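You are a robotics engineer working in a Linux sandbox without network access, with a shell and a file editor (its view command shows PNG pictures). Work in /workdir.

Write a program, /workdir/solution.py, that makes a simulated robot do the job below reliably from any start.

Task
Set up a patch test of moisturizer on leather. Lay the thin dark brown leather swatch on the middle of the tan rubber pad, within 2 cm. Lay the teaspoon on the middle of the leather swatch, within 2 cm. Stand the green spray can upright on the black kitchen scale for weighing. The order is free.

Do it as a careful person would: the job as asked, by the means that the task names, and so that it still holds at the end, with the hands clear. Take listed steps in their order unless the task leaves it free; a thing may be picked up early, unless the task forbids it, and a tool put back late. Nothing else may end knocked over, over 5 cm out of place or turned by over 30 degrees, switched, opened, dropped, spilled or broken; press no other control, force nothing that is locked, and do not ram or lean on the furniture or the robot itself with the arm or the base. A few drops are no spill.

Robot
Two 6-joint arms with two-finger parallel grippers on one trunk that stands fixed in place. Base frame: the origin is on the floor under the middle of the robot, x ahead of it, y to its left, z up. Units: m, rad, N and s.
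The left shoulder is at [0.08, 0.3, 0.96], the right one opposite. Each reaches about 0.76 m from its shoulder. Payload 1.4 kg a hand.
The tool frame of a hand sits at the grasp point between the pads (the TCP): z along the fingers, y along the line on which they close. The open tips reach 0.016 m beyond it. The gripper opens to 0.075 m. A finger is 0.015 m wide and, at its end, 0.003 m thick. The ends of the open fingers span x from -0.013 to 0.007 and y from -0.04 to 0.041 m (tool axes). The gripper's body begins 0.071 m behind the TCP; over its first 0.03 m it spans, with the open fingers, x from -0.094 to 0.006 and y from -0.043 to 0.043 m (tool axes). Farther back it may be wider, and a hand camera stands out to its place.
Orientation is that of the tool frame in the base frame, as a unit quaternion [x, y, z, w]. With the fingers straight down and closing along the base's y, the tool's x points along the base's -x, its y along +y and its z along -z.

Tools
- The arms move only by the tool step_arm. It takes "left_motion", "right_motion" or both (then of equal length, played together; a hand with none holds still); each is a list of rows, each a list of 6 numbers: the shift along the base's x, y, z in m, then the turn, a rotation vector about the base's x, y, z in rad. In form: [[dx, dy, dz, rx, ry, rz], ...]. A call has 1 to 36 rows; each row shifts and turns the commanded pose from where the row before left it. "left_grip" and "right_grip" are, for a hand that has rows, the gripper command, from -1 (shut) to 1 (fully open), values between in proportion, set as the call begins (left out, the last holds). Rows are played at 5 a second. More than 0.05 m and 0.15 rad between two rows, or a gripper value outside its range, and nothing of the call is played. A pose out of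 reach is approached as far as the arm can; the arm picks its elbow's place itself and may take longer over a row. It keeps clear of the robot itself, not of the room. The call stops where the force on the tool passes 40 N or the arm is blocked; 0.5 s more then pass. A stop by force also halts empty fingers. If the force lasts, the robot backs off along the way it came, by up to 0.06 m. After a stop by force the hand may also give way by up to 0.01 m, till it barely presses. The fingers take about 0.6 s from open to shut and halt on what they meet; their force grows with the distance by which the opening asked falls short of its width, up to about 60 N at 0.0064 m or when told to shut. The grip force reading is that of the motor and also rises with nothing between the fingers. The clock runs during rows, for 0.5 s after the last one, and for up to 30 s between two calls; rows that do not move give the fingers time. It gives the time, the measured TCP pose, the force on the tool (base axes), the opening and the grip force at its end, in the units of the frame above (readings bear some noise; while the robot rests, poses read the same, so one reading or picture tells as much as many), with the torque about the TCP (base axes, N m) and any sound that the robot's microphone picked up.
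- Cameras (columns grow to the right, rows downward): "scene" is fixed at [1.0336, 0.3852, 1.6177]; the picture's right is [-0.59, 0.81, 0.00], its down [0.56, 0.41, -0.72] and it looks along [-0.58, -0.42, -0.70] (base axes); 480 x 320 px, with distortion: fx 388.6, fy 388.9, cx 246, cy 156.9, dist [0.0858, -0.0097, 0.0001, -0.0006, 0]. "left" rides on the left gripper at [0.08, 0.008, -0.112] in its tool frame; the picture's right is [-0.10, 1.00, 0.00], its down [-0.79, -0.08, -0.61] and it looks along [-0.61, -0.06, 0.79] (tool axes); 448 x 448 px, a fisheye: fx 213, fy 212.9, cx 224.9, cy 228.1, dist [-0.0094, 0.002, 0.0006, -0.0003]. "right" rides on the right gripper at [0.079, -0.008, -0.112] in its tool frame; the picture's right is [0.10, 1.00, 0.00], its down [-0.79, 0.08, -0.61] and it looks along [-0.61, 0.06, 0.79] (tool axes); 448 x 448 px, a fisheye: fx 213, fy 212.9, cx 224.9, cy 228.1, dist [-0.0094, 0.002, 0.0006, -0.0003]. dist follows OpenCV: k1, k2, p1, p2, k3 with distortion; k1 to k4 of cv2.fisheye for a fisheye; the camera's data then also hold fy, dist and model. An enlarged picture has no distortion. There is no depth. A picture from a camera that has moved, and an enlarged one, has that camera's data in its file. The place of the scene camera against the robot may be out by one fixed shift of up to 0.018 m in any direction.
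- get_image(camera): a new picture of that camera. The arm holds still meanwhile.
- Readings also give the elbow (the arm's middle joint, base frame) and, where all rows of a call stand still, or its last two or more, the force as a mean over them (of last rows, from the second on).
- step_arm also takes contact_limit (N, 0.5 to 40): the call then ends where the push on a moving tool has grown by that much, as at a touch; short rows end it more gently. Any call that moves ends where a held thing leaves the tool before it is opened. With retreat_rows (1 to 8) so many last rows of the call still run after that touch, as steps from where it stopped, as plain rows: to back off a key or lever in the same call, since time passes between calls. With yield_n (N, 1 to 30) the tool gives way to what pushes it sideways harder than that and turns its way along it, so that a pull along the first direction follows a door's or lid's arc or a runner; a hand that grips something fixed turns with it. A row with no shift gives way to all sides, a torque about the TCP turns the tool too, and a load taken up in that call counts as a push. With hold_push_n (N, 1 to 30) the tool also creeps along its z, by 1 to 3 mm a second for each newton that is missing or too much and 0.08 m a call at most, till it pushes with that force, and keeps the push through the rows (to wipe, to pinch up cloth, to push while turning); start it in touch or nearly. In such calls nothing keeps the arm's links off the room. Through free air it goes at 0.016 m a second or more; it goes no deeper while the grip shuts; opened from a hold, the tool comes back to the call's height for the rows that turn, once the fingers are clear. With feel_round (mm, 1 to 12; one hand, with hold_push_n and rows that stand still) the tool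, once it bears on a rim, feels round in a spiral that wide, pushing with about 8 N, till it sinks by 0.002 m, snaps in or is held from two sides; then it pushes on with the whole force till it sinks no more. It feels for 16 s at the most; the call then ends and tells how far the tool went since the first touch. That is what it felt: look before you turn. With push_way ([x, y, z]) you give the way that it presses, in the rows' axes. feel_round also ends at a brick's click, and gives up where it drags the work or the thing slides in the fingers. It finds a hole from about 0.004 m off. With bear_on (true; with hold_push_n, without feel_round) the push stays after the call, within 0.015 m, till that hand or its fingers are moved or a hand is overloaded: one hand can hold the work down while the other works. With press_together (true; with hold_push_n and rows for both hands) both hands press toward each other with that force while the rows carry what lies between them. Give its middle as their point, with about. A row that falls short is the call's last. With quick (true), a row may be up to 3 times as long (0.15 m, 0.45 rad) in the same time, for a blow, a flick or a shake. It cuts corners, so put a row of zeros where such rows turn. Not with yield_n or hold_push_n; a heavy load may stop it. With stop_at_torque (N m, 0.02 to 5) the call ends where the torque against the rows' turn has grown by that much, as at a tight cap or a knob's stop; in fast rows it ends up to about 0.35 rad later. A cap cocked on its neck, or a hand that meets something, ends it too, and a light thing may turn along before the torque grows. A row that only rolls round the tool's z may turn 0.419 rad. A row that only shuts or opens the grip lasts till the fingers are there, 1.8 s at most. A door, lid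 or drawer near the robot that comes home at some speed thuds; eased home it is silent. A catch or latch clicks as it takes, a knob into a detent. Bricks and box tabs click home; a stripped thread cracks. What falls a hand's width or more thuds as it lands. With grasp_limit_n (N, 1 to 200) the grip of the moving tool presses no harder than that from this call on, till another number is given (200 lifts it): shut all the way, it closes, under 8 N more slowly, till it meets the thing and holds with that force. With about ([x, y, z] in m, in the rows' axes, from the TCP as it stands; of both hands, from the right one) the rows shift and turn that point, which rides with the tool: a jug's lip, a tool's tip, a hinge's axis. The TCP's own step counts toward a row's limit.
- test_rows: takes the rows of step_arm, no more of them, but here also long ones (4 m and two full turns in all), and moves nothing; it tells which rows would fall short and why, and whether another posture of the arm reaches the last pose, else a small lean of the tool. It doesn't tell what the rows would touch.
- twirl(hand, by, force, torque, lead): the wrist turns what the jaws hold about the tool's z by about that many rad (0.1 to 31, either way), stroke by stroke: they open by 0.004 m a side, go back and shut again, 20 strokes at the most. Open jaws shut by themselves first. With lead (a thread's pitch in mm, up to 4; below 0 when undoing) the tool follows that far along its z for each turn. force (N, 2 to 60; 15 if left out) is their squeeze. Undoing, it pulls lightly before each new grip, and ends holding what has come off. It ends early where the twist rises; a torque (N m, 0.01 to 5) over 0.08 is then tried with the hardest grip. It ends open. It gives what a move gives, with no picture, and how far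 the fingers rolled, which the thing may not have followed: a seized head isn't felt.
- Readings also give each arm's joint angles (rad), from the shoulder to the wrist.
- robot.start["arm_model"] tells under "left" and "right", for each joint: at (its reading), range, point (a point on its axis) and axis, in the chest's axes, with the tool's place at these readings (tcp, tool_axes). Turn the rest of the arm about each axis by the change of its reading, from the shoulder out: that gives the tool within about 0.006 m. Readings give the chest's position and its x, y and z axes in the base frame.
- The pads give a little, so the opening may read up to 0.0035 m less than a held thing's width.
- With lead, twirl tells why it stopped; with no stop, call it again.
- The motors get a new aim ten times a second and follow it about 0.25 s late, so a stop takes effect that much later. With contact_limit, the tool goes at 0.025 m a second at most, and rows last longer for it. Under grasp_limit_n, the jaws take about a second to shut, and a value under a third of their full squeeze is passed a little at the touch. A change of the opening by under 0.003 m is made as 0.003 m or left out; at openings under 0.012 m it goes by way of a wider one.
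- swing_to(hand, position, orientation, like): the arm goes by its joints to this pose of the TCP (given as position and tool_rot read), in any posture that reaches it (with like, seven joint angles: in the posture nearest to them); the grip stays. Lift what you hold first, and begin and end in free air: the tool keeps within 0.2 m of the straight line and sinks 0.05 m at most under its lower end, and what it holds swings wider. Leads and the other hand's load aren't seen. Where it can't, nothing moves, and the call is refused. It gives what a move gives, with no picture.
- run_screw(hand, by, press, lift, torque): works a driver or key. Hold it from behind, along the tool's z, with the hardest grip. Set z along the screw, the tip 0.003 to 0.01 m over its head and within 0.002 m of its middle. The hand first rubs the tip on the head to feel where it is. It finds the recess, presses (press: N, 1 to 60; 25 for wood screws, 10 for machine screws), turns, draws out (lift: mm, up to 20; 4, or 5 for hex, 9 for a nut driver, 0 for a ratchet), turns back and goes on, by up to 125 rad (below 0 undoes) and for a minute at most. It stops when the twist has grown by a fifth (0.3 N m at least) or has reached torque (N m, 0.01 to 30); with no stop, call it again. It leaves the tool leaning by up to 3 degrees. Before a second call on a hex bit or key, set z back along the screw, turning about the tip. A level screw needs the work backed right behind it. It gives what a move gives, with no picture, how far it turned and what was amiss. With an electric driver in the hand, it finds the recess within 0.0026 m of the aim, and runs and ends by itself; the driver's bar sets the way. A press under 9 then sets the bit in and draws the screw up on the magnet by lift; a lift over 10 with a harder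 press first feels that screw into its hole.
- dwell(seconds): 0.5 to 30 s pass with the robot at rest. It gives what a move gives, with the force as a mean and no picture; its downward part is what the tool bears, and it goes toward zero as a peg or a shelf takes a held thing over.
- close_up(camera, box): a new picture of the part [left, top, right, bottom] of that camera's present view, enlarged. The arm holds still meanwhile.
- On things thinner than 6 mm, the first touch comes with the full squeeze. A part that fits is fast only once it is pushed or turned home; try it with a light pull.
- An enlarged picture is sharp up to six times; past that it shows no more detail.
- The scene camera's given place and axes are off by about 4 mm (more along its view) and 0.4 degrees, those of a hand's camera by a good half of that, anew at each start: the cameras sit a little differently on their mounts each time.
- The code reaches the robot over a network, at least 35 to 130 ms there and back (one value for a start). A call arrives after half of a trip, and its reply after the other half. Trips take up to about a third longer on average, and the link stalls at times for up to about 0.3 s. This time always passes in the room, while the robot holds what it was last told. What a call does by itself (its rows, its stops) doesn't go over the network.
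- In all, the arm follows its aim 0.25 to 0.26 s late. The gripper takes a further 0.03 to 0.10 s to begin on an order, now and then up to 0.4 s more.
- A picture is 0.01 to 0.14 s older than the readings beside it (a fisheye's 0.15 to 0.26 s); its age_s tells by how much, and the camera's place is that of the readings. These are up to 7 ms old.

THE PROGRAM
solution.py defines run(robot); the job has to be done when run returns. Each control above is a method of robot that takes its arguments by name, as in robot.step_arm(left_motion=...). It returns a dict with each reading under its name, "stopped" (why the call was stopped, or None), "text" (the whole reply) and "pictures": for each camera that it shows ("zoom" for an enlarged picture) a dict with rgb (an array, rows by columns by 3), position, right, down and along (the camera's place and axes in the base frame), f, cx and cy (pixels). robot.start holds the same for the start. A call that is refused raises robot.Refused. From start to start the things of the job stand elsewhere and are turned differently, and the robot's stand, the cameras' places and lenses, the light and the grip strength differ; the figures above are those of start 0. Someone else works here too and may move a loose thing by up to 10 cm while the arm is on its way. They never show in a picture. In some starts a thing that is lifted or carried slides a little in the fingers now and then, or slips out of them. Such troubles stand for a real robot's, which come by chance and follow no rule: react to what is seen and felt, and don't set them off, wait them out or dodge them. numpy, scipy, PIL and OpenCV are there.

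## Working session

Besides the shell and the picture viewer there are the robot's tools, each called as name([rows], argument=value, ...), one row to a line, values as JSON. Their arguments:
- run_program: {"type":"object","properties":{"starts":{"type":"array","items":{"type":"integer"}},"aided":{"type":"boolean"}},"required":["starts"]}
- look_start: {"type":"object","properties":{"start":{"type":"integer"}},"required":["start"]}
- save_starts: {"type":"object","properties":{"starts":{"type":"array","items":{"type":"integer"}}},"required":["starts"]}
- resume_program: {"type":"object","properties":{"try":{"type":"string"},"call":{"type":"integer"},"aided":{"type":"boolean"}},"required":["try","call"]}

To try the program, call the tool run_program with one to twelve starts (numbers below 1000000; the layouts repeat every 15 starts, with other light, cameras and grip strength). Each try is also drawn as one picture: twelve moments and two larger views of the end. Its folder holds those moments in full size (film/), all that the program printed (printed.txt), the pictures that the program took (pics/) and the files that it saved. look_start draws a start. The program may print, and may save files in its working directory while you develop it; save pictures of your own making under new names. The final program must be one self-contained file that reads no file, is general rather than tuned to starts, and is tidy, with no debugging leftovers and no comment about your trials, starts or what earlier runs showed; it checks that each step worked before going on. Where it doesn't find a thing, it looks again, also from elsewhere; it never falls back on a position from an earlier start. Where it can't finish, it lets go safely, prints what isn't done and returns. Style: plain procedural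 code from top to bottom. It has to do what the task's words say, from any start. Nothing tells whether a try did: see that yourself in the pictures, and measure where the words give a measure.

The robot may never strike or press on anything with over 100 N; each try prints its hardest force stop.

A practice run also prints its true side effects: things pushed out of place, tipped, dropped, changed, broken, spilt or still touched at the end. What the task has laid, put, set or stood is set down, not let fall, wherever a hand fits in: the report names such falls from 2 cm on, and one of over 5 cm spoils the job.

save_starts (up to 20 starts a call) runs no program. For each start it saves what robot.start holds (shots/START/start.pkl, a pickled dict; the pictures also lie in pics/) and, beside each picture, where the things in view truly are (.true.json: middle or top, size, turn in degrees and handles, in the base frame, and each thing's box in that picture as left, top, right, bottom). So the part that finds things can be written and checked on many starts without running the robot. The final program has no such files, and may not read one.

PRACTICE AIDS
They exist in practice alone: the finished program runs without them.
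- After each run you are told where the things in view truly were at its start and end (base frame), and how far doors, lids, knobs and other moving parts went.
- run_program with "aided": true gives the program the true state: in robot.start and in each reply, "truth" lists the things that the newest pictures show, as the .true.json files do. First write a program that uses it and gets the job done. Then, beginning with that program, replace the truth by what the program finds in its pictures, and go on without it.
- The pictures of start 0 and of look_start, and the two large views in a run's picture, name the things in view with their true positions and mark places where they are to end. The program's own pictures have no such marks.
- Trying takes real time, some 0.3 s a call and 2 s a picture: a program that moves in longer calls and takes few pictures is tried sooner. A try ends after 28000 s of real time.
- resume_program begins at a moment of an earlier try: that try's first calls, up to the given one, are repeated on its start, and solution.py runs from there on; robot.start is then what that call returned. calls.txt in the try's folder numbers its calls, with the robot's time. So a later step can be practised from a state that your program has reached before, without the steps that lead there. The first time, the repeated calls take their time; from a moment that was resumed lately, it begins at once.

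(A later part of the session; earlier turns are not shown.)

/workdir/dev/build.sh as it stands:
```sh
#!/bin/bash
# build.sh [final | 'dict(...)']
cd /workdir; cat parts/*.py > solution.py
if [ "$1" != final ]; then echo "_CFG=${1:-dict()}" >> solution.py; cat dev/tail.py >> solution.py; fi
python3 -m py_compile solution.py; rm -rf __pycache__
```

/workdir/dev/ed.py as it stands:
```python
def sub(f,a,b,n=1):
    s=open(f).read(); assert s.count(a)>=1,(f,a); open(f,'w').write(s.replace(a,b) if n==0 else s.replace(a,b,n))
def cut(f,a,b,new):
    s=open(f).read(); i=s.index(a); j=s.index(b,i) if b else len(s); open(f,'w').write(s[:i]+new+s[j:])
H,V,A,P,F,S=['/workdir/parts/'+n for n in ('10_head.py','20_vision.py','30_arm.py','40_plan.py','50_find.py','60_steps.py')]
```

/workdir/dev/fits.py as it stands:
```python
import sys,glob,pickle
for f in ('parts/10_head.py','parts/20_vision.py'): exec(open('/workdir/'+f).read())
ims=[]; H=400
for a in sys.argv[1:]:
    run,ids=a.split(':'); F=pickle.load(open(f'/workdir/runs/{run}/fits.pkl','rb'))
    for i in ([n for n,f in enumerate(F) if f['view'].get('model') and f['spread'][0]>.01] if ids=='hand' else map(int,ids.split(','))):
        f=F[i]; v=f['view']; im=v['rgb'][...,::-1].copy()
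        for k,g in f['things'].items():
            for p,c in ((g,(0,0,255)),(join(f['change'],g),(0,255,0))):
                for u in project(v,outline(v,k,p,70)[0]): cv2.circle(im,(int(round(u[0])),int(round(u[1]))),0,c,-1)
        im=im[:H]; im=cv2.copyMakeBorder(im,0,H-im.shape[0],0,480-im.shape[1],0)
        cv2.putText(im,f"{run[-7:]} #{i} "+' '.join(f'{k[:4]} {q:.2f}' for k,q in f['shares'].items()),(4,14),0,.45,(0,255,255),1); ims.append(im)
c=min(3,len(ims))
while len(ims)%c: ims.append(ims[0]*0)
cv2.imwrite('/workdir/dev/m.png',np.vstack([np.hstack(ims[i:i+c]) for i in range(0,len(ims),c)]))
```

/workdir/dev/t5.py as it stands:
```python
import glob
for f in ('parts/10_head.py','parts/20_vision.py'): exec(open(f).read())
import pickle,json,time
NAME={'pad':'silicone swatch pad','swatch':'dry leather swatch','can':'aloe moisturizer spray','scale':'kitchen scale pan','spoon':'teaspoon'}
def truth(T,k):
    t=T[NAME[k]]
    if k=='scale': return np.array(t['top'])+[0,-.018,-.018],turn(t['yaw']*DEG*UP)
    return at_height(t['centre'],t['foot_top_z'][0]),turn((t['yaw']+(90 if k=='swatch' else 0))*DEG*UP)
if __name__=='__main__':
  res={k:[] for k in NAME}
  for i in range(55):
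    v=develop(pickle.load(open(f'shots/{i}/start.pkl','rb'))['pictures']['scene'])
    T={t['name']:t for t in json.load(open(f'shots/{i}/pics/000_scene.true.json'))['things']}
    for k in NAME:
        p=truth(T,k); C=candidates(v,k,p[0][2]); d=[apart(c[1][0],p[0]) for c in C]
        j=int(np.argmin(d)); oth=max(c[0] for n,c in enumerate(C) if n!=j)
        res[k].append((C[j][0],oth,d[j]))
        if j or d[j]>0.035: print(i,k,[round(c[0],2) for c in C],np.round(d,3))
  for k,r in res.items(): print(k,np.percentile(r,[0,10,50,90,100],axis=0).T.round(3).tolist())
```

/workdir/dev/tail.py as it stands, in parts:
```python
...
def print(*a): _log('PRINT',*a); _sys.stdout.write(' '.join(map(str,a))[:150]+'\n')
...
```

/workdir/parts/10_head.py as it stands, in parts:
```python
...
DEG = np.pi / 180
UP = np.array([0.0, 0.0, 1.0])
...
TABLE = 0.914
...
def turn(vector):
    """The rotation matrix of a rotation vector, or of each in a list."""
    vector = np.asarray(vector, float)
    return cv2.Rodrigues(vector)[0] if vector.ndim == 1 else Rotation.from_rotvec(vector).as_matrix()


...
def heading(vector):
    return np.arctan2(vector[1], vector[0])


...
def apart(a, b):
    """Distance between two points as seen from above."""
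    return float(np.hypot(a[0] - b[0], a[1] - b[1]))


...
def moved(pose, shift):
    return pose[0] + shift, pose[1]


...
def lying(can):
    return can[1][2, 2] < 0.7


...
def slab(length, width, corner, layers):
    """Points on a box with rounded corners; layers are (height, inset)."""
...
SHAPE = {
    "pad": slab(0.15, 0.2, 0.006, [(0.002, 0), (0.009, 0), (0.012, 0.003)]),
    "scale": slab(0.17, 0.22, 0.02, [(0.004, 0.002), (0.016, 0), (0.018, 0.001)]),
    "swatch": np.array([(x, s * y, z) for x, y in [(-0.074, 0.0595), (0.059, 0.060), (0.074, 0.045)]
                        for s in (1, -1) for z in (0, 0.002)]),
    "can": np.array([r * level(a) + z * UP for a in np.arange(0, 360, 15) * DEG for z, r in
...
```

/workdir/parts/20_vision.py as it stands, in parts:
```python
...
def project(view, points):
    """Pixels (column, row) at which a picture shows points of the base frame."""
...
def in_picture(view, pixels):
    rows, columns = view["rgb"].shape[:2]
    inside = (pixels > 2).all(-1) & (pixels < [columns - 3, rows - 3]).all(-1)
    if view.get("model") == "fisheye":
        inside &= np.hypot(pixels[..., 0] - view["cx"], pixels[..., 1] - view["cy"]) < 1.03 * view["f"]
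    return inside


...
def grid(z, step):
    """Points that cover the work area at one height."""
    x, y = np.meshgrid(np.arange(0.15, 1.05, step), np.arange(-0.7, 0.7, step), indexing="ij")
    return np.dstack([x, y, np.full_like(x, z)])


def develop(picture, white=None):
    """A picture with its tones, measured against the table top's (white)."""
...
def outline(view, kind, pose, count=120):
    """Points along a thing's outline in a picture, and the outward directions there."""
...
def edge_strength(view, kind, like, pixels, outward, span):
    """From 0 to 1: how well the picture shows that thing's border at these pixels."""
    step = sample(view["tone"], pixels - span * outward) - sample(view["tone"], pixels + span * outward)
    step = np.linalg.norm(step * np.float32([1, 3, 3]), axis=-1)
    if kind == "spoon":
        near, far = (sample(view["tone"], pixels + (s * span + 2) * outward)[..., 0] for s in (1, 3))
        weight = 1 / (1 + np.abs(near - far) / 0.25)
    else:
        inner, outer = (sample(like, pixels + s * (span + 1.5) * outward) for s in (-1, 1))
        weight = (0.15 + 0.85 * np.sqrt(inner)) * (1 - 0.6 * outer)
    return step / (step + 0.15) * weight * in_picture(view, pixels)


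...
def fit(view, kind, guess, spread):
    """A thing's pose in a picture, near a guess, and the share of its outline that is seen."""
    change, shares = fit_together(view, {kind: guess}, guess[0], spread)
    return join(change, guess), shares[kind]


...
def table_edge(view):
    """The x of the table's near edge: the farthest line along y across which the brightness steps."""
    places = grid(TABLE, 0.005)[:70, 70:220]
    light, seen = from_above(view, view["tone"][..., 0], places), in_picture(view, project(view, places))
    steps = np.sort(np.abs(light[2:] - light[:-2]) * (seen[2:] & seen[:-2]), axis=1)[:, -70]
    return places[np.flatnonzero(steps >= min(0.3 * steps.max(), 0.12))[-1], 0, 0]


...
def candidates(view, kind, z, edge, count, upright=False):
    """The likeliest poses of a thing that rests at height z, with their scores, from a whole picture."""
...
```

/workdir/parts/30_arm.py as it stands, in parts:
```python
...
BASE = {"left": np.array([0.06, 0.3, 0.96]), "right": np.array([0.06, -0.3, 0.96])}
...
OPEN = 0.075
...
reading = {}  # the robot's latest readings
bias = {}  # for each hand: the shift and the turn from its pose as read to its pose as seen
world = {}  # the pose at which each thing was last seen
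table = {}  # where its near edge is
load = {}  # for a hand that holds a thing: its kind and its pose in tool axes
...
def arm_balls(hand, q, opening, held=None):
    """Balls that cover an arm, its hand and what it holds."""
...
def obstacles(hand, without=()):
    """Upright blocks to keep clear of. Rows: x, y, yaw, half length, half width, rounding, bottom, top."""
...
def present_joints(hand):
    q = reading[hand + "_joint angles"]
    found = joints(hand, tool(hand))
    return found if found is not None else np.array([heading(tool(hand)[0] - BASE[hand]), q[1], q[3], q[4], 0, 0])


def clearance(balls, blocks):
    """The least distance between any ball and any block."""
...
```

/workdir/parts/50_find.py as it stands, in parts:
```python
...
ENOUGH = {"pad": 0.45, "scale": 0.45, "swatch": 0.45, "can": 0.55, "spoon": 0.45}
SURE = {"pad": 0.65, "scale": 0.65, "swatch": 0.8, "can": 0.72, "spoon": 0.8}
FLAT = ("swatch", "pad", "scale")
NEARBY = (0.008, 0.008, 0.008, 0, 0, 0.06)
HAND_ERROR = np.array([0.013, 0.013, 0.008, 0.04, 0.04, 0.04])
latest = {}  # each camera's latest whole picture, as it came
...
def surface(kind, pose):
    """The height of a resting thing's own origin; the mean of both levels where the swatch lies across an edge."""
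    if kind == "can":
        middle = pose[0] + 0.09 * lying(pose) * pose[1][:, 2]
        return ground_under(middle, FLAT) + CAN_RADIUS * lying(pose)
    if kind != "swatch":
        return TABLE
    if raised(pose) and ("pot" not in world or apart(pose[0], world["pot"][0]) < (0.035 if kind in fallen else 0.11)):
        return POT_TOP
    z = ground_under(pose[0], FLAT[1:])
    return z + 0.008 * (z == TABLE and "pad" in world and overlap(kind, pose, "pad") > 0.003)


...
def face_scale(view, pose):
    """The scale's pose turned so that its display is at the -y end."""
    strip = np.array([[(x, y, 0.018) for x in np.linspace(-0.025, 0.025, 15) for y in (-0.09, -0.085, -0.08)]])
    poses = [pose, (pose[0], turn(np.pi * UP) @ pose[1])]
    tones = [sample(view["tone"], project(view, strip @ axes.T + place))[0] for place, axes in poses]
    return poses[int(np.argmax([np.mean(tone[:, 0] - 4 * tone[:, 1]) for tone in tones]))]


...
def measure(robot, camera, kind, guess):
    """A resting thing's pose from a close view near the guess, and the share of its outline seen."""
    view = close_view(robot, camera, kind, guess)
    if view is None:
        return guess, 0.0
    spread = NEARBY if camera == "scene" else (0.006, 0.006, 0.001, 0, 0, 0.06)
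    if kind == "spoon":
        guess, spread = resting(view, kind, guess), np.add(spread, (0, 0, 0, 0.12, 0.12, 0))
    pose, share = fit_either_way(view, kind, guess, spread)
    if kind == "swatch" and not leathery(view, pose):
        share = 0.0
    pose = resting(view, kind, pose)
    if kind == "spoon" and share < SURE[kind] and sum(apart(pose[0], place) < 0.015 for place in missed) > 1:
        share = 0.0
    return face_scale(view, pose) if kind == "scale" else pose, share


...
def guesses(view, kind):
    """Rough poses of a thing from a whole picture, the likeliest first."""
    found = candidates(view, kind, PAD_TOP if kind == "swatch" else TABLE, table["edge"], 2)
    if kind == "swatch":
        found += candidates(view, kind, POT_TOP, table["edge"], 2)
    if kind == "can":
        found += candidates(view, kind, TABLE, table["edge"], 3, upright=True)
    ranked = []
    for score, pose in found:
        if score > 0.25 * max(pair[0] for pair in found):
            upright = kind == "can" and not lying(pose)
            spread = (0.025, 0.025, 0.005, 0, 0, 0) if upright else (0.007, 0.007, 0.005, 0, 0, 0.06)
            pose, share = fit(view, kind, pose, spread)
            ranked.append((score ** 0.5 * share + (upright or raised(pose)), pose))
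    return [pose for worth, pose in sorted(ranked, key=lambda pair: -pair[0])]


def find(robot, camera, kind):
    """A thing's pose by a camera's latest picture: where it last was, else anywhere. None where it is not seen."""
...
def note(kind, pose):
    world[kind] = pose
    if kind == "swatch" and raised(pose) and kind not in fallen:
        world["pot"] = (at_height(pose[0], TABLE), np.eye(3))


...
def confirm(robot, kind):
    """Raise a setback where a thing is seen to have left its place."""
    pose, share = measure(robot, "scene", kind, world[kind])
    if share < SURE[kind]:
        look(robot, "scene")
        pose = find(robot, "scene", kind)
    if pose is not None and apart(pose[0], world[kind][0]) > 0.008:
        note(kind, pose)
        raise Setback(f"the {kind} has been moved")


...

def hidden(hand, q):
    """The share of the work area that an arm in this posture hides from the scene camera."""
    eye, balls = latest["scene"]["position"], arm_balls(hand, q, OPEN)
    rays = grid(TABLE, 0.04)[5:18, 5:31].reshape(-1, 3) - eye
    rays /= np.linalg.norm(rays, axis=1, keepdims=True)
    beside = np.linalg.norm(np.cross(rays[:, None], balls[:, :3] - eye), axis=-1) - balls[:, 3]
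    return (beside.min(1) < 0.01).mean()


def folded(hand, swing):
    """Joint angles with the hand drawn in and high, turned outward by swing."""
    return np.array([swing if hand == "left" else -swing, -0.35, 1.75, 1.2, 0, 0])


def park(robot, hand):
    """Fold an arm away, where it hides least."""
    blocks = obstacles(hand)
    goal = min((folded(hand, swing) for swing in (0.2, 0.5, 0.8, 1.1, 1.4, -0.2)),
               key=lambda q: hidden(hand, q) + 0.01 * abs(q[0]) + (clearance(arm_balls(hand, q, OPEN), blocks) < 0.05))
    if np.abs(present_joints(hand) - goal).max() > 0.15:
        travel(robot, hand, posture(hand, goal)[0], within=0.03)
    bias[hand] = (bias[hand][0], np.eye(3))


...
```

View /workdir/dev/m.png

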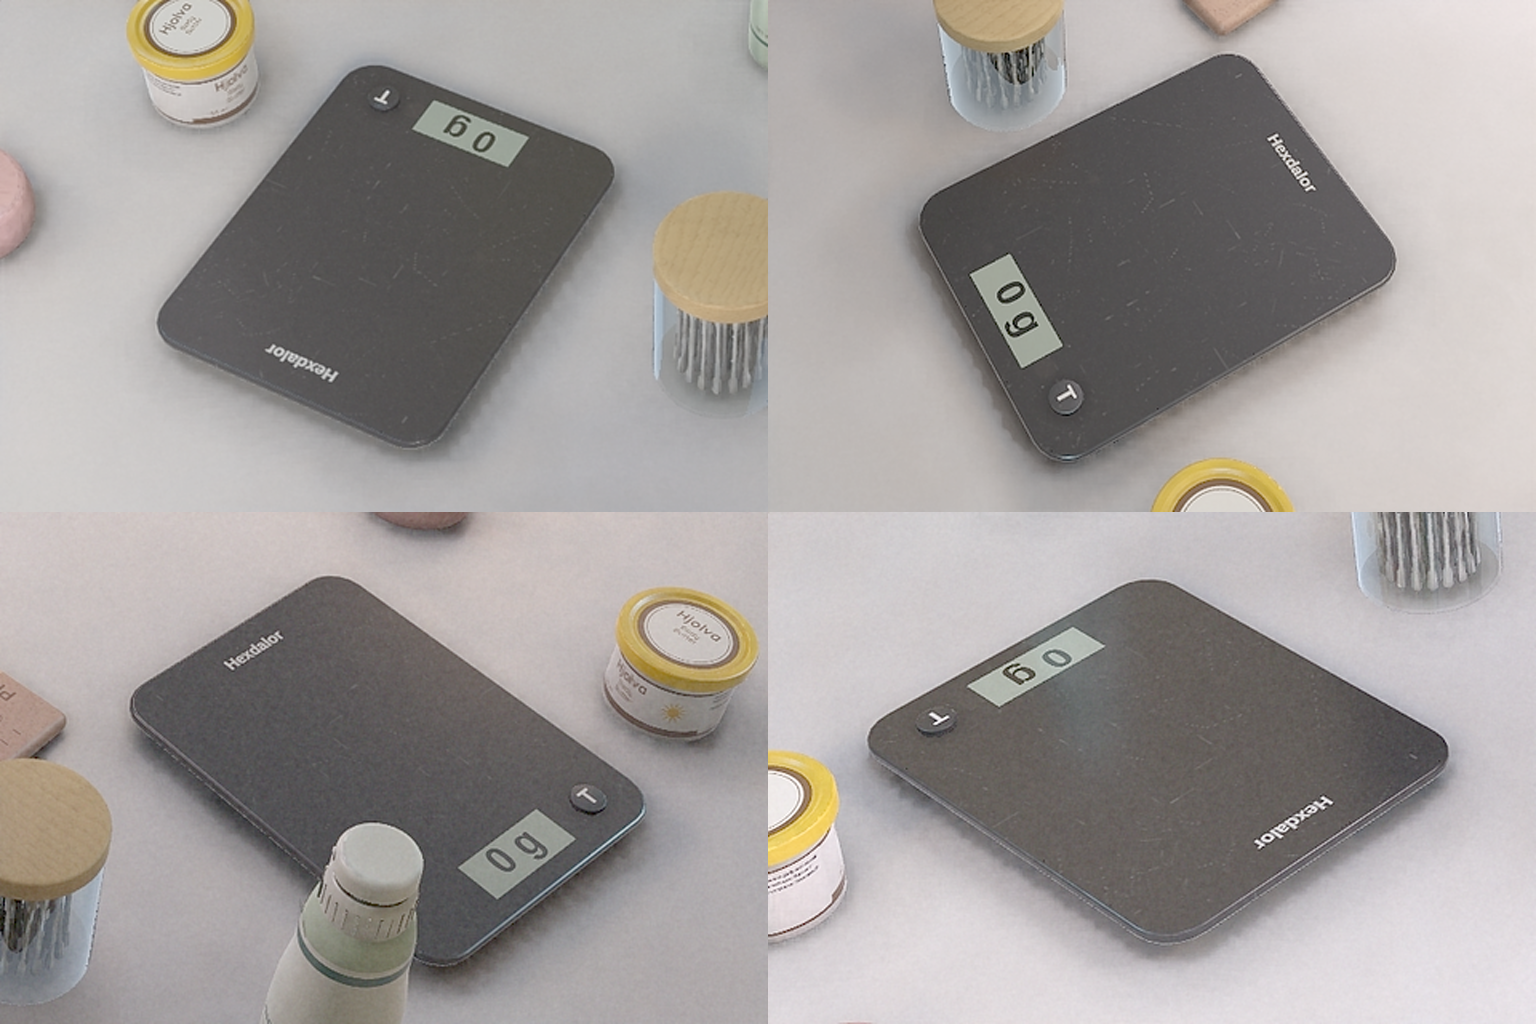

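```bash
cd /workdir && cat > dev/t40.py <<'E'
import os; os.environ['OMP_NUM_THREADS']='1'; os.environ['OPENBLAS_NUM_THREADS']='1'
import sys,glob,pickle,re
for f in sorted(glob.glob('/workdir/parts/*.py')): exec(open(f).read())
cv2.setNumThreads(1)
from multiprocessing import Pool
O=pickle.load(open('/tmp/scales.pkl','rb'))[:70]
V=eval(sys.argv[1])
def one(o):
    v=develop(o['view'],o['view']['white']); r=[]
    g=o['pose']; ray=g[0]-v['position']; g=moved(g,ray*(TABLE-g[0][2])/ray[2])
    for a in V:
        SHAPE['scale']=slab(*a); p,s=fit(v,'scale',g,NEARBY); r.append((s,p[0][2]-o['pad'][0][2]))
    return r
with Pool() as P: R=np.array(P.map(one,O))
for k,a in enumerate(V): print(a,'share',np.percentile(R[:,k,0],[3,10,50,90]).round(2),R[:,k,0].mean().round(3),'dz',(np.percentile(R[:,k,1],[10,50,90])*1e3).round(1))
E
time python3 dev/t40.py "[(0.17,0.22,0.02,[(0.004,0.002),(0.016,0),(0.018,0.001)])]+[(0.17,0.22,c,[(z,0.0005),(0.0175,0)]) for c in (0.02,0.016) for z in (0.009,0.0115,0.0135)]"
```

```text
(0.17, 0.22, 0.02, [(0.004, 0.002), (0.016, 0), (0.018, 0.001)]) share [0.54 0.64 0.8  0.92] 0.79 dz [-13.1  -6.3   6.1]
(0.17, 0.22, 0.02, [(0.009, 0.0005), (0.0175, 0)]) share [0.51 0.65 0.82 0.96] 0.803 dz [-12.   -6.    2.5]
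(0.17, 0.22, 0.02, [(0.0115, 0.0005), (0.0175, 0)]) share [0.52 0.63 0.84 0.98] 0.821 dz [-8.4 -1.6  3. ]
(0.17, 0.22, 0.02, [(0.0135, 0.0005), (0.0175, 0)]) share [0.51 0.64 0.85 0.99] 0.827 dz [-6.3  0.8  4.9]
(0.17, 0.22, 0.016, [(0.009, 0.0005), (0.0175, 0)]) share [0.53 0.67 0.85 0.98] 0.828 dz [-13.1  -7.    1.3]
(0.17, 0.22, 0.016, [(0.0115, 0.0005), (0.0175, 0)]) share [0.51 0.68 0.87 0.99] 0.833 dz [-9.6 -3.9  2. ]
(0.17, 0.22, 0.016, [(0.0135, 0.0005), (0.0175, 0)]) share [0.52 0.68 0.88 0.99] 0.841 dz [-6.8 -0.7  3.5]
real	0m59.145s
user	1m44.791s
sys	0m5.377s
```

```bash
cd /workdir && cat >> dev/t40.py <<'E'
k=len(V)-1
print([(O[i]['start'],O[i]['n'],round(R[i,k,0],2)) for i in np.argsort(R[:,k,0])[:10]])
E
time python3 dev/t40.py "[(0.17,0.22,0.018,[(0.015,0.0005),(0.0175,0)])]+[(0.17,0.22,0.018,[(0.003,i),(0.014,0),(0.0175,0)]) for i in (0.004,0.006,0.008)]+[(0.17,0.22,0.018,[(0.0135,0.0005),(0.0175,0)])]"
```

```text
(0.17, 0.22, 0.018, [(0.015, 0.0005), (0.0175, 0)]) share [0.54 0.69 0.86 0.99] 0.835 dz [-4.2  1.3  4.9]
(0.17, 0.22, 0.018, [(0.003, 0.004), (0.014, 0), (0.0175, 0)]) share [0.52 0.65 0.83 0.96] 0.803 dz [-11.2  -5.3   3.1]
(0.17, 0.22, 0.018, [(0.003, 0.006), (0.014, 0), (0.0175, 0)]) share [0.52 0.67 0.83 0.94] 0.807 dz [-7.8 -3.6  2.7]
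(0.17, 0.22, 0.018, [(0.003, 0.008), (0.014, 0), (0.0175, 0)]) share [0.52 0.65 0.82 0.98] 0.817 dz [-7.  -1.8  2.7]
(0.17, 0.22, 0.018, [(0.0135, 0.0005), (0.0175, 0)]) share [0.53 0.66 0.86 0.99] 0.833 dz [-6.4  0.1  4. ]
[(335, 35, np.float64(0.46)), (513, 253, np.float64(0.51)), (525, 30, np.float64(0.52)), (40, 90, np.float64(0.59)), (525, 292, np.float64(0.6)), (40, 32, np.float64(0.63)), (303, 86, np.float64(0.66)), (107, 62, np.float64(0.66)), (304, 61, np.float64(0.66)), (559, 53, np.float64(0.67))]
real	0m41.309s
user	1m13.702s
sys	0m3.963s
```

```bash
cd /workdir && python3 - <<'E'
exec(open('dev/ed.py').read())
sub(H,'slab(0.17, 0.22, 0.02, [(0.004, 0.002), (0.016, 0), (0.018, 0.001)])','slab(0.17, 0.22, 0.017, [(0.014, 0), (0.018, 0.0005)])')
E
cat > dev/t41.py <<'E'
import sys,glob,pickle,re
for f in sorted(glob.glob('/workdir/parts/*.py')): exec(open(f).read())
O=pickle.load(open('/tmp/scales.pkl','rb')); ims=[]
for o in O:
    if (o['start'],o['n']) in [(335,35),(513,253),(40,90),(40,32),(303,86),(559,53)]:
        v=develop(o['view'],o['view']['white']); g=o['pose']; ray=g[0]-v['position']; g=moved(g,ray*(TABLE-g[0][2])/ray[2])
        p,s=fit(v,'scale',g,NEARBY); im=(255*(v['rgb'][...,::-1]/255.)**0.6).astype(np.uint8)
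        for q,c in ((g,(0,0,255)),(p,(0,255,0))):
            for u in project(v,outline(v,'scale',q,70)[0]): cv2.circle(im,(int(round(u[0])),int(round(u[1]))),1 if c[1] else 0,c,-1)
        cv2.putText(im,f"{o['start']} {s:.2f} z{p[0][2]:.3f} pad {o['pad'][0][2]:.3f}",(4,14),0,.45,(0,0,255),1); ims.append(im)
cv2.imwrite('dev/m.png',np.vstack([np.hstack(ims[:3]),np.hstack(ims[3:6])]))
E
python3 dev/t41.py
```

```text
(no output)
```

View /workdir/dev/m.png

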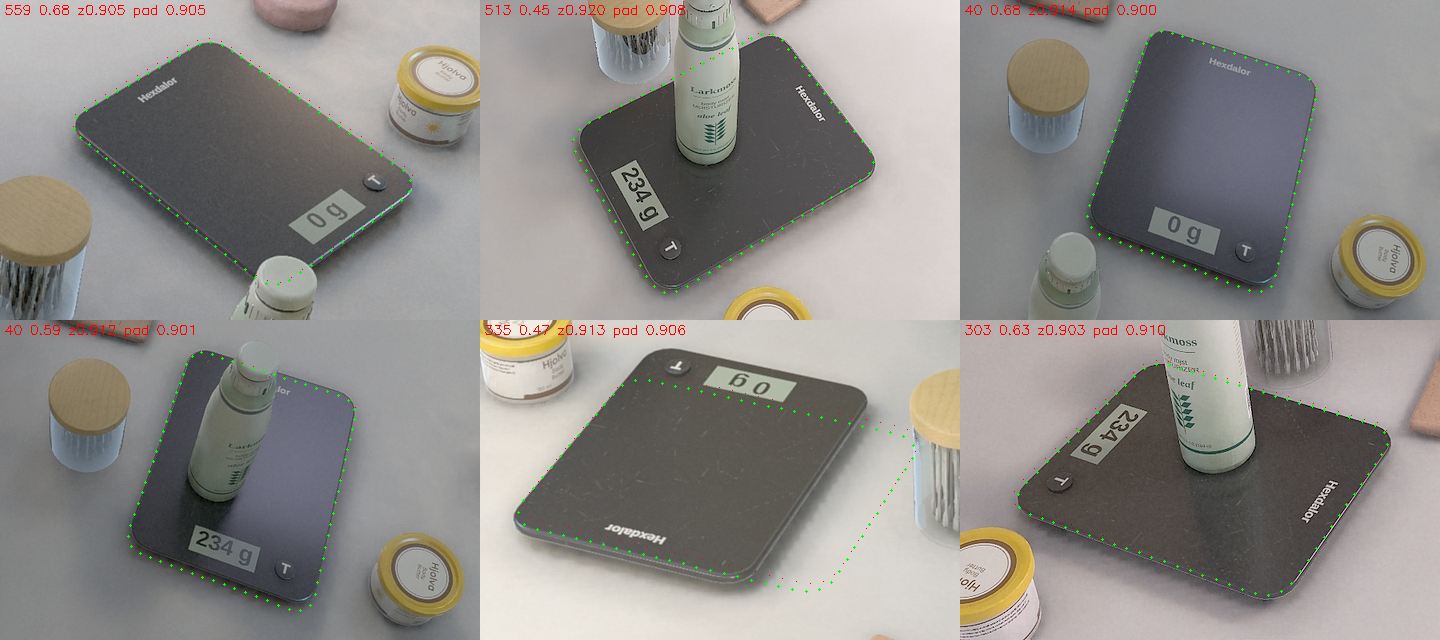

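```bash
cd /workdir && python3 - <<'E'
exec(open('dev/ed.py').read())
sub(V,'''        weight = (0.15 + 0.85 * np.sqrt(inner)) * (1 - 0.6 * outer)''','''        # The scale's own shadow looks much like it, so there the outer side counts for less.
        weight = (0.15 + 0.85 * np.sqrt(inner)) * (1 - (0.25 if kind == "scale" else 0.6) * outer)''')
sub(F,'''        found += candidates(view, kind, TABLE, table["edge"], 3, upright=True)
''','''        found += candidates(view, kind, TABLE, table["edge"], 3, upright=True)
    if kind in SLABS:
        found += [(score, (place, turn(np.pi / 2 * UP) @ axes)) for score, (place, axes) in found[:1]]
''')
sub(F,'''            spread = (0.025, 0.025, 0.005, 0, 0, 0) if upright else (0.007, 0.007, 0.005, 0, 0, 0.06)
            pose, share = fit(view, kind, pose, spread)
''','''            loose = 0.025 if upright else 0.018 if kind in SLABS else 0.007
            pose, share = fit(view, kind, pose, (loose, loose, 0.005, 0, 0, 0 if upright else 0.06))
''')
sub(F,'''FLAT = ("swatch", "pad", "scale")
''','''SLABS = ("pad", "scale")
FLAT = ("swatch", *SLABS)
''')
sub(F,'FLAT[1:]','SLABS',0)
cut(F,'def hidden(hand, q):','def folded(','''def hidden(hand, q, places):
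    """The share of these places on the table that an arm in this posture hides from the scene camera."""
    eye, balls = latest["scene"]["position"], arm_balls(hand, q, OPEN)
    rays = places.reshape(-1, 3) - eye
    rays /= np.linalg.norm(rays, axis=1, keepdims=True)
    beside = np.linalg.norm(np.cross(rays[:, None], balls[:, :3] - eye), axis=-1) - balls[:, 3]
    return (beside.min(1) < 0.01).mean()


def behind_arms(kind, pose):
    """The share of a flat thing at this pose that the arms now hide from the scene camera."""
    places = pose[0] + np.sqrt(np.linspace(0.1, 0.9, 5))[:, None, None] * (SHAPE[kind] @ pose[1].T)
    return sum(hidden(hand, present_joints(hand), places) for hand in BASE)


''')
sub(F,'''    blocks = obstacles(hand)
    goal = min((folded(hand, swing) for swing in (0.2, 0.5, 0.8, 1.1, 1.4, -0.2)),
               key=lambda q: hidden(hand, q) + 0.01 * abs(q[0]) + (clearance(arm_balls(hand, q, OPEN), blocks) < 0.05))
''','''    blocks, work_area = obstacles(hand), grid(TABLE, 0.04)[5:18, 5:31]

    def cost(q):
        return hidden(hand, q, work_area) + 0.01 * abs(q[0]) + (clearance(arm_balls(hand, q, OPEN), blocks) < 0.05)

    goal = min((folded(hand, swing) for swing in (0.2, 0.5, 0.8, 1.1, 1.4, -0.2)), key=cost)
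''')
E
grep -n "hidden(" parts/*.py dev/t33.py; python3 dev/t40.py "[(0.17,0.22,0.017,[(0.014,0),(0.018,0.0005)])]"
```

```text
parts/50_find.py:280:def hidden(hand, q, places):
parts/50_find.py:292:    return sum(hidden(hand, present_joints(hand), places) for hand in BASE)
parts/50_find.py:305:        return hidden(hand, q, work_area) + 0.01 * abs(q[0]) + (clearance(arm_balls(hand, q, OPEN), blocks) < 0.05)
(0.17, 0.22, 0.017, [(0.014, 0), (0.018, 0.0005)]) share [0.59 0.74 0.86 0.98] 0.849 dz [-7.7 -1.1  3.4]
[(335, 35, np.float64(0.48)), (525, 30, np.float64(0.58)), (525, 292, np.float64(0.58)), (303, 86, np.float64(0.66)), (107, 62, np.float64(0.7)), (40, 90, np.float64(0.72)), (308, 57, np.float64(0.72)), (107, 23, np.float64(0.74)), (418, 79, np.float64(0.75)), (302, 61, np.float64(0.75))]
```

```bash
cd /workdir && python3 - <<'E'
import glob,re,collections,numpy as np
C=collections.Counter(); n=0; P=collections.Counter()
for p in sorted(glob.glob('runs/*/log.txt')):
    L=open(p).read()
    if 'TRUE' not in L: continue
    n+=1
    for k in ('pad','scale','pot'):
        A=np.array([eval(x) for x in re.findall(r'TRUE %s (\[.*?\])'%k,L)])
        if len(A) and np.ptp(A[:,:2],axis=0).max()>0.015: C[k]+=1; print(p,k,A[0],A[-1])
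    if int(p[5:8])>=27:
        for m in set(re.findall(r'PRINT (.*)',L)): P[m]+=1
print(n,C); print(P)
E
python3 dev/fits.py 034_start47:57,58,89
```

```text
runs/009_start1/log.txt pot [ 0.61  -0.17   0.961] [ 0.525 -0.337  0.951]
runs/016_start9/log.txt pad [0.512 0.235 0.92 ] [0.541 0.249 0.92 ]
runs/026_start92/log.txt pot [ 0.46  -0.12   0.961] [ 0.36  -0.164  0.951]
runs/026_start96/log.txt pot [ 0.46  -0.12   0.961] [ 0.45  -0.135  0.962]
runs/026_start97/log.txt pad [ 0.549 -0.07   0.92 ] [ 0.585 -0.058  0.92 ]
138 Counter({'pot': 3, 'pad': 2})
Counter({'the left hand does not see the spoon where it should be': 7, 'the can has slid down in the fingers': 3, 'the spoon has slipped out of the left hand': 3, 'the scale has been moved': 3, 'the left arm was stopped: stopped in row 6 (left hand): the held thing left the tool; the commanded pose is now the measured one': 1, 'the right hand has missed the can': 1, 'no way to stand the can on the scale': 1})
```

View /workdir/dev/m.png

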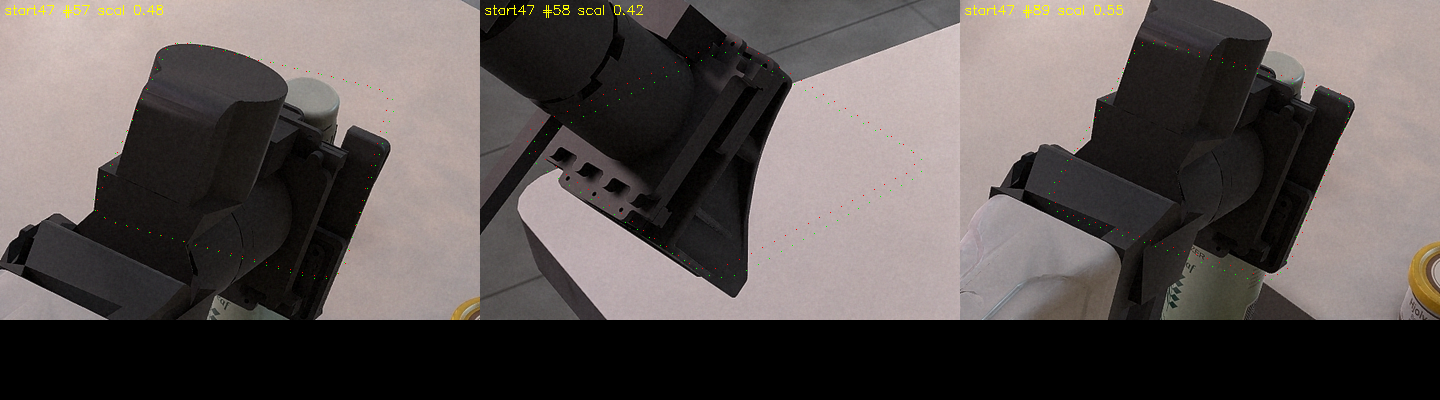

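```bash
cd /workdir && python3 - <<'E'
exec(open('dev/ed.py').read())
sub(F,'''        share = 0.0
    return face_scale(view, pose) if kind == "scale" else pose, share
''','''        share = 0.0
    if kind == "scale" and camera == "scene":
        share = min(share, 1 - behind_arms(kind, pose))  # the grippers are as black as the scale
    return face_scale(view, pose) if kind == "scale" else pose, share
''')
sub(F,'''SURE = {"pad": 0.65, "scale": 0.65,''','''SURE = {"pad": 0.65, "scale": 0.7,''')
sub(F,'''    if pose is not None and apart(pose[0], world[kind][0]) > 0.008:''','''    if pose is not None and apart(pose[0], world[kind][0]) > (0.016 if kind == "scale" else 0.008):''')
E
cat > dev/t42.py <<'E'
# offline: first-guess ranking for the flat things and the can from the start picture
import os; os.environ['OMP_NUM_THREADS']='1'; os.environ['OPENBLAS_NUM_THREADS']='1'
import sys,glob,pickle,json,time
for f in sorted(glob.glob('/workdir/parts/*.py')): exec(open(f).read())
exec(open('dev/t5.py').read().split("import pickle,json,time")[1].split("if __name__")[0])
cv2.setNumThreads(1)
from multiprocessing import Pool
def close_view(robot,camera,kind,pose,margin=0): 
    w=latest[camera]
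    return w if in_picture(w,project(w,SHAPE[kind]@pose[1].T+pose[0])).mean()>=0.4 else None
def one(i):
    st=pickle.load(open(f'shots/{i}/start.pkl','rb')); reading.update(st); v=develop(st['pictures']['scene']); latest['scene']=v
    bias.update({h:(np.zeros(3),np.eye(3)) for h in BASE}); world.clear(); table['edge']=table_edge(v)
    T={t['name']:t for t in json.load(open(f'shots/{i}/pics/000_scene.true.json'))['things']}
    out={}
    for k in sys.argv[1].split(','):
        p=find(None,'scene',k); t=truth(T,k)
        if p is None: out[k]=(9,0,0,behind_arms(k,t)); continue
        note(k,p); dy=(heading(p[1][:,0])-heading(t[1][:,0]))/DEG
        out[k]=(apart(p[0],t[0]),0 if k=='can' else (dy+180)%360-180 if k=='scale' else (dy+90)%180-90,measure(None,'scene',k,p)[1],behind_arms(k,t))
    return i,out,v['position']
if __name__=='__main__':
    ids=sorted(int(os.path.basename(d)) for d in glob.glob('shots/*'))
    if len(sys.argv)>2: ids=[i for i in ids if i>=int(sys.argv[2])]
    with Pool() as P: R=P.map(one,ids)
    for k in sys.argv[1].split(','):
        print(k,np.percentile([np.abs(o[k]) for i,o,p in R],[0,5,50,95,100],axis=0).T.round(3).tolist())
        for i,o,p in R:
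            if o[k][0]>0.032 or abs(o[k][1])>8 or o[k][2]<0.55: print('  ',i,i%15,p.round(2),np.round(o[k],3))
E
time python3 dev/t42.py pad,scale,swatch,can
```

```text
pad [[0.002, 0.004, 0.014, 0.024, 9.0], [0.0, 0.035, 0.277, 0.722, 1.204], [0.0, 0.688, 1.0, 1.0, 1.0], [0.0, 0.0, 0.0, 0.257, 0.6]]
   13 13 [0.07 0.44 1.77] [9.   0.   0.   0.55]
   503 8 [0.25 0.63 1.52] [ 0.012 -0.721  0.544  0.6  ]
   545 5 [0.18 0.49 1.81] [9.  0.  0.  0.5]
scale [[0.001, 0.004, 0.014, 0.024, 9.0], [0.0, 0.018, 0.208, 0.829, 3.499], [0.0, 0.746, 0.983, 1.0, 1.0], [0.0, 0.0, 0.0, 0.0, 0.0]]
   525 0 [ 0.15 -0.51  1.59] [9. 0. 0. 0.]
   529 4 [ 0.01 -0.51  1.72] [ 0.016 -3.499  0.509  0.   ]
   545 5 [0.18 0.49 1.81] [0.038 0.071 0.867 0.   ]
swatch [[0.001, 0.004, 0.013, 0.024, 0.034], [0.009, 0.033, 0.378, 1.104, 3.066], [0.725, 0.848, 0.958, 0.992, 1.0], [0.0, 0.0, 0.0, 0.133, 0.333]]
   504 9 [1.1  0.6  1.56] [0.033 0.079 0.917 0.   ]
   545 5 [0.18 0.49 1.81] [ 0.034 -0.703  0.842  0.   ]
can [[0.002, 0.005, 0.016, 0.046, 9.0], [0.0, 0.0, 0.0, 0.0, 0.0], [0.0, 0.664, 0.85, 0.96, 0.992], [0.0, 0.0, 0.0, 0.029, 0.646]]
   21 6 [0.72 0.77 1.63] [0.038 0.    0.75  0.   ]
   26 11 [1.01 0.95 1.78] [0.35 0.   0.7  0.  ]
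   28 13 [0.91 0.67 2.06] [0.033 0.    0.709 0.   ]
   37 7 [1.25 0.39 1.52] [0.035 0.    0.883 0.   ]
   41 11 [1.14 0.86 1.79] [0.063 0.    0.6   0.   ]
   50 5 [1.08 0.84 1.74] [0.033 0.    0.892 0.   ]
   504 9 [1.1  0.6  1.56] [0.038 0.    0.817 0.   ]
   531 6 [0.68 0.81 1.58] [0.07 0.   0.62 0.  ]
   532 7 [1.1  0.86 1.74] [0.196 0.    0.756 0.   ]
   536 11 [0.81 0.71 1.58] [0.398 0.    0.608 0.   ]
   544 4 [0.84 0.59 1.59] [0.035 0.    0.9   0.   ]
   545 5 [0.18 0.49 1.81] [0.039 0.    0.957 0.   ]
   559 4 [ 0.   -0.55  1.7 ] [9.    0.    0.    0.646]
real	7m4.615s
user	12m39.339s
sys	0m43.167s
```

```bash
cd /workdir && cat > dev/t43.py <<'E'
import sys; ids=list(map(int,sys.argv[1:])); sys.argv=['x','can']
exec(open('dev/t42.py').read().split("if __name__=='__main__':")[0])
ims=[]
for i in ids:
    st=pickle.load(open(f'shots/{i}/start.pkl','rb')); reading.update(st); v=develop(st['pictures']['scene']); latest['scene']=v
    bias.update({h:(np.zeros(3),np.eye(3)) for h in BASE}); world.clear(); table['edge']=table_edge(v)
    T={t['name']:t for t in json.load(open(f'shots/{i}/pics/000_scene.true.json'))['things']}; t=truth(T,'can')
    im=cv2.resize(v['rgb'][...,::-1],None,fx=2,fy=2); c=project(v,t[0]+0.1*UP)*2
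    print(i,'true',t[0].round(3),round(measure(None,'scene','can',t)[1],2))
    for g,col in zip(guesses(v,'can'),[(0,0,255),(255,0,0),(0,255,255),(255,0,255),(255,255,0)]):
        p,s=measure(None,'scene','can',g); print('   ',g[0].round(3),p[0].round(3),lying(p),round(s,2))
        for u in project(v,outline(v,'can',p,50)[0])*2+.5: cv2.circle(im,(int(round(u[0])),int(round(u[1]))),1,col,-1)
    x=int(np.clip(c[0]-240,0,480)); ims.append(im[:400,x:x+480])
while len(ims)%3: ims.append(ims[0]*0)
cv2.imwrite('dev/m.png',np.vstack([np.hstack(ims[i:i+3]) for i in range(0,len(ims),3)]))
E
python3 dev/t43.py 26 41 531 532 536 521
```

```text
26 true [ 0.559 -0.279  0.914] 0.64
    [ 0.564 -0.272  0.913] [ 0.565 -0.27   0.914] False 0.63
    [ 0.527 -0.378  0.915] [ 0.526 -0.381  0.914] False 0.5
    [ 0.523 -0.39   0.91 ] [ 0.527 -0.38   0.914] False 0.47
    [ 0.434 -0.627  0.934] [ 0.438 -0.611  0.94 ] True 0.7
    [ 0.476 -0.516  0.944] [ 0.535 -0.36   0.94 ] True 0.7
41 true [ 0.559 -0.279  0.914] 0.63
    [ 0.559 -0.258  0.915] [ 0.558 -0.259  0.914] False 0.61
    [ 0.508 -0.358  0.912] [ 0.51  -0.353  0.914] False 0.53
    [ 0.514 -0.346  0.916] [ 0.51  -0.353  0.914] False 0.51
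    [ 0.445 -0.47   0.949] [ 0.517 -0.34   0.94 ] True 0.66
    [ 0.422 -0.521  0.937] [ 0.524 -0.332  0.94 ] True 0.63
531 true [ 0.462 -0.291  0.914] 0.72
    [ 0.442 -0.36   0.914] [ 0.442 -0.358  0.914] False 0.62
    [ 0.445 -0.34   0.918] [ 0.442 -0.358  0.914] False 0.6
    [ 0.438 -0.378  0.909] [ 0.442 -0.358  0.914] False 0.62
    [ 0.41  -0.501  0.95 ] [ 0.403 -0.525  0.94 ] True 0.54
    [ 0.376 -0.803  0.95 ] [ 0.369 -0.833  0.94 ] True 0.48
532 true [ 0.612 -0.43   0.914] 0.72
    [ 0.573 -0.474  0.913] [ 0.575 -0.47   0.914] False 0.65
    [ 0.58  -0.458  0.916] [ 0.576 -0.468  0.914] False 0.68
    [ 0.567 -0.49   0.909] [ 0.575 -0.471  0.914] False 0.68
    [ 0.461 -0.759  0.948] [ 0.521 -0.602  0.94 ] True 0.77
    [ 0.516 -0.639  0.944] [ 0.506 -0.653  0.94 ] True 0.59
536 true [ 0.559 -0.279  0.914] 0.6
    [ 0.562 -0.268  0.913] [ 0.563 -0.265  0.914] False 0.6
    [ 0.565 -0.254  0.918] [ 0.563 -0.262  0.914] False 0.62
    [ 0.534 -0.382  0.915] [ 0.533 -0.384  0.914] False 0.39
    [ 0.468 -0.773  0.939] [ 0.491 -0.512  0.94 ] True 0.51
    [ 0.512 -0.488  0.937] [ 0.539 -0.359  0.94 ] True 0.41
521 true [ 0.559 -0.279  0.914] 0.61
    [ 0.559 -0.29   0.912] [ 0.562 -0.286  0.914] False 0.64
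    [ 0.573 -0.267  0.92 ] [ 0.565 -0.279  0.914] False 0.62
    [ 0.495 -0.397  0.914] [ 0.495 -0.397  0.914] False 0.4
    [ 0.418 -0.513  0.941] [ 0.509 -0.383  0.94 ] True 0.5
    [ 0.458 -0.463  0.953] [ 0.506 -0.384  0.94 ] True 0.5
```

View /workdir/dev/m.png

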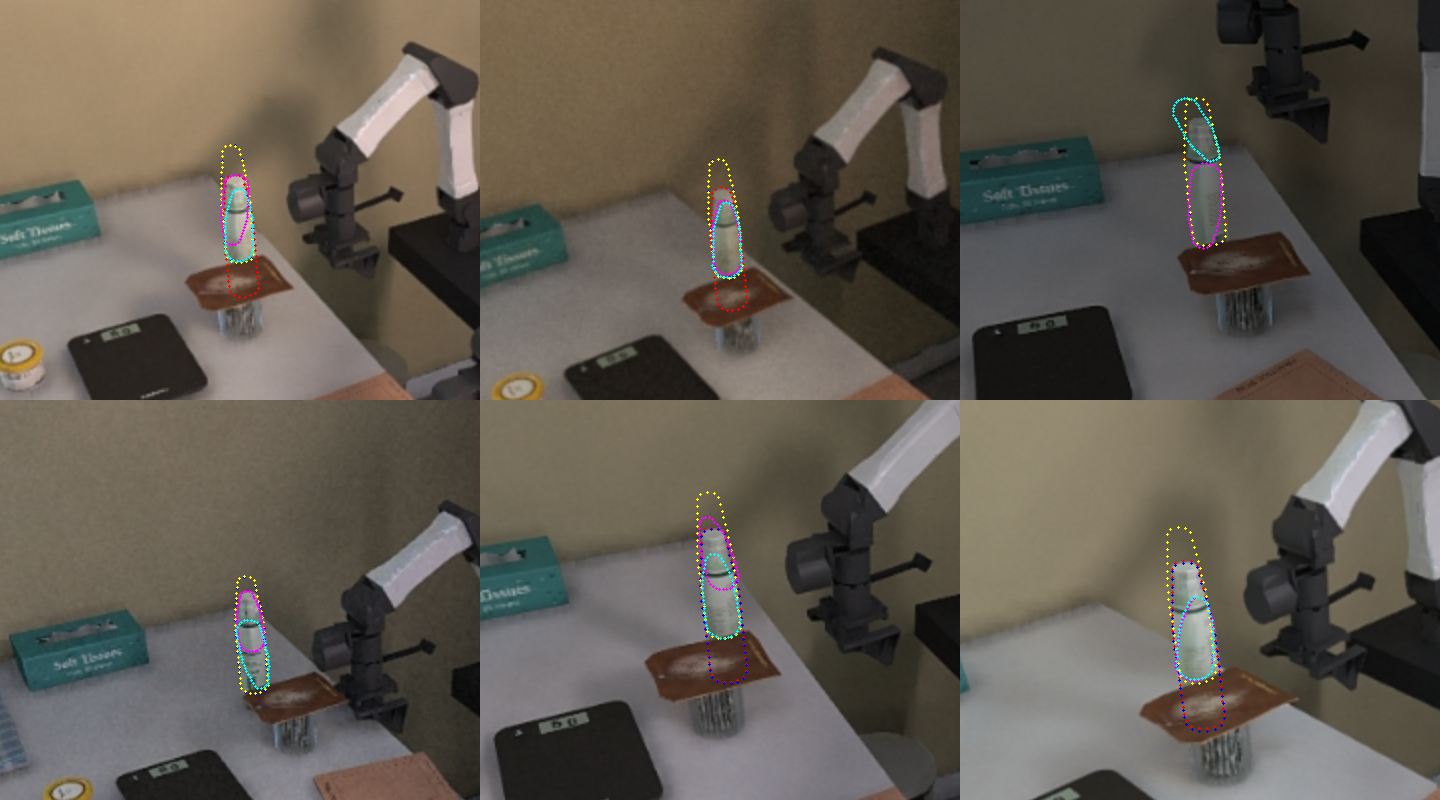

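```bash
cd /workdir && dev/build.sh "dict(stop=('swatch','can','spoon'))"
```

```text
(no output)
```

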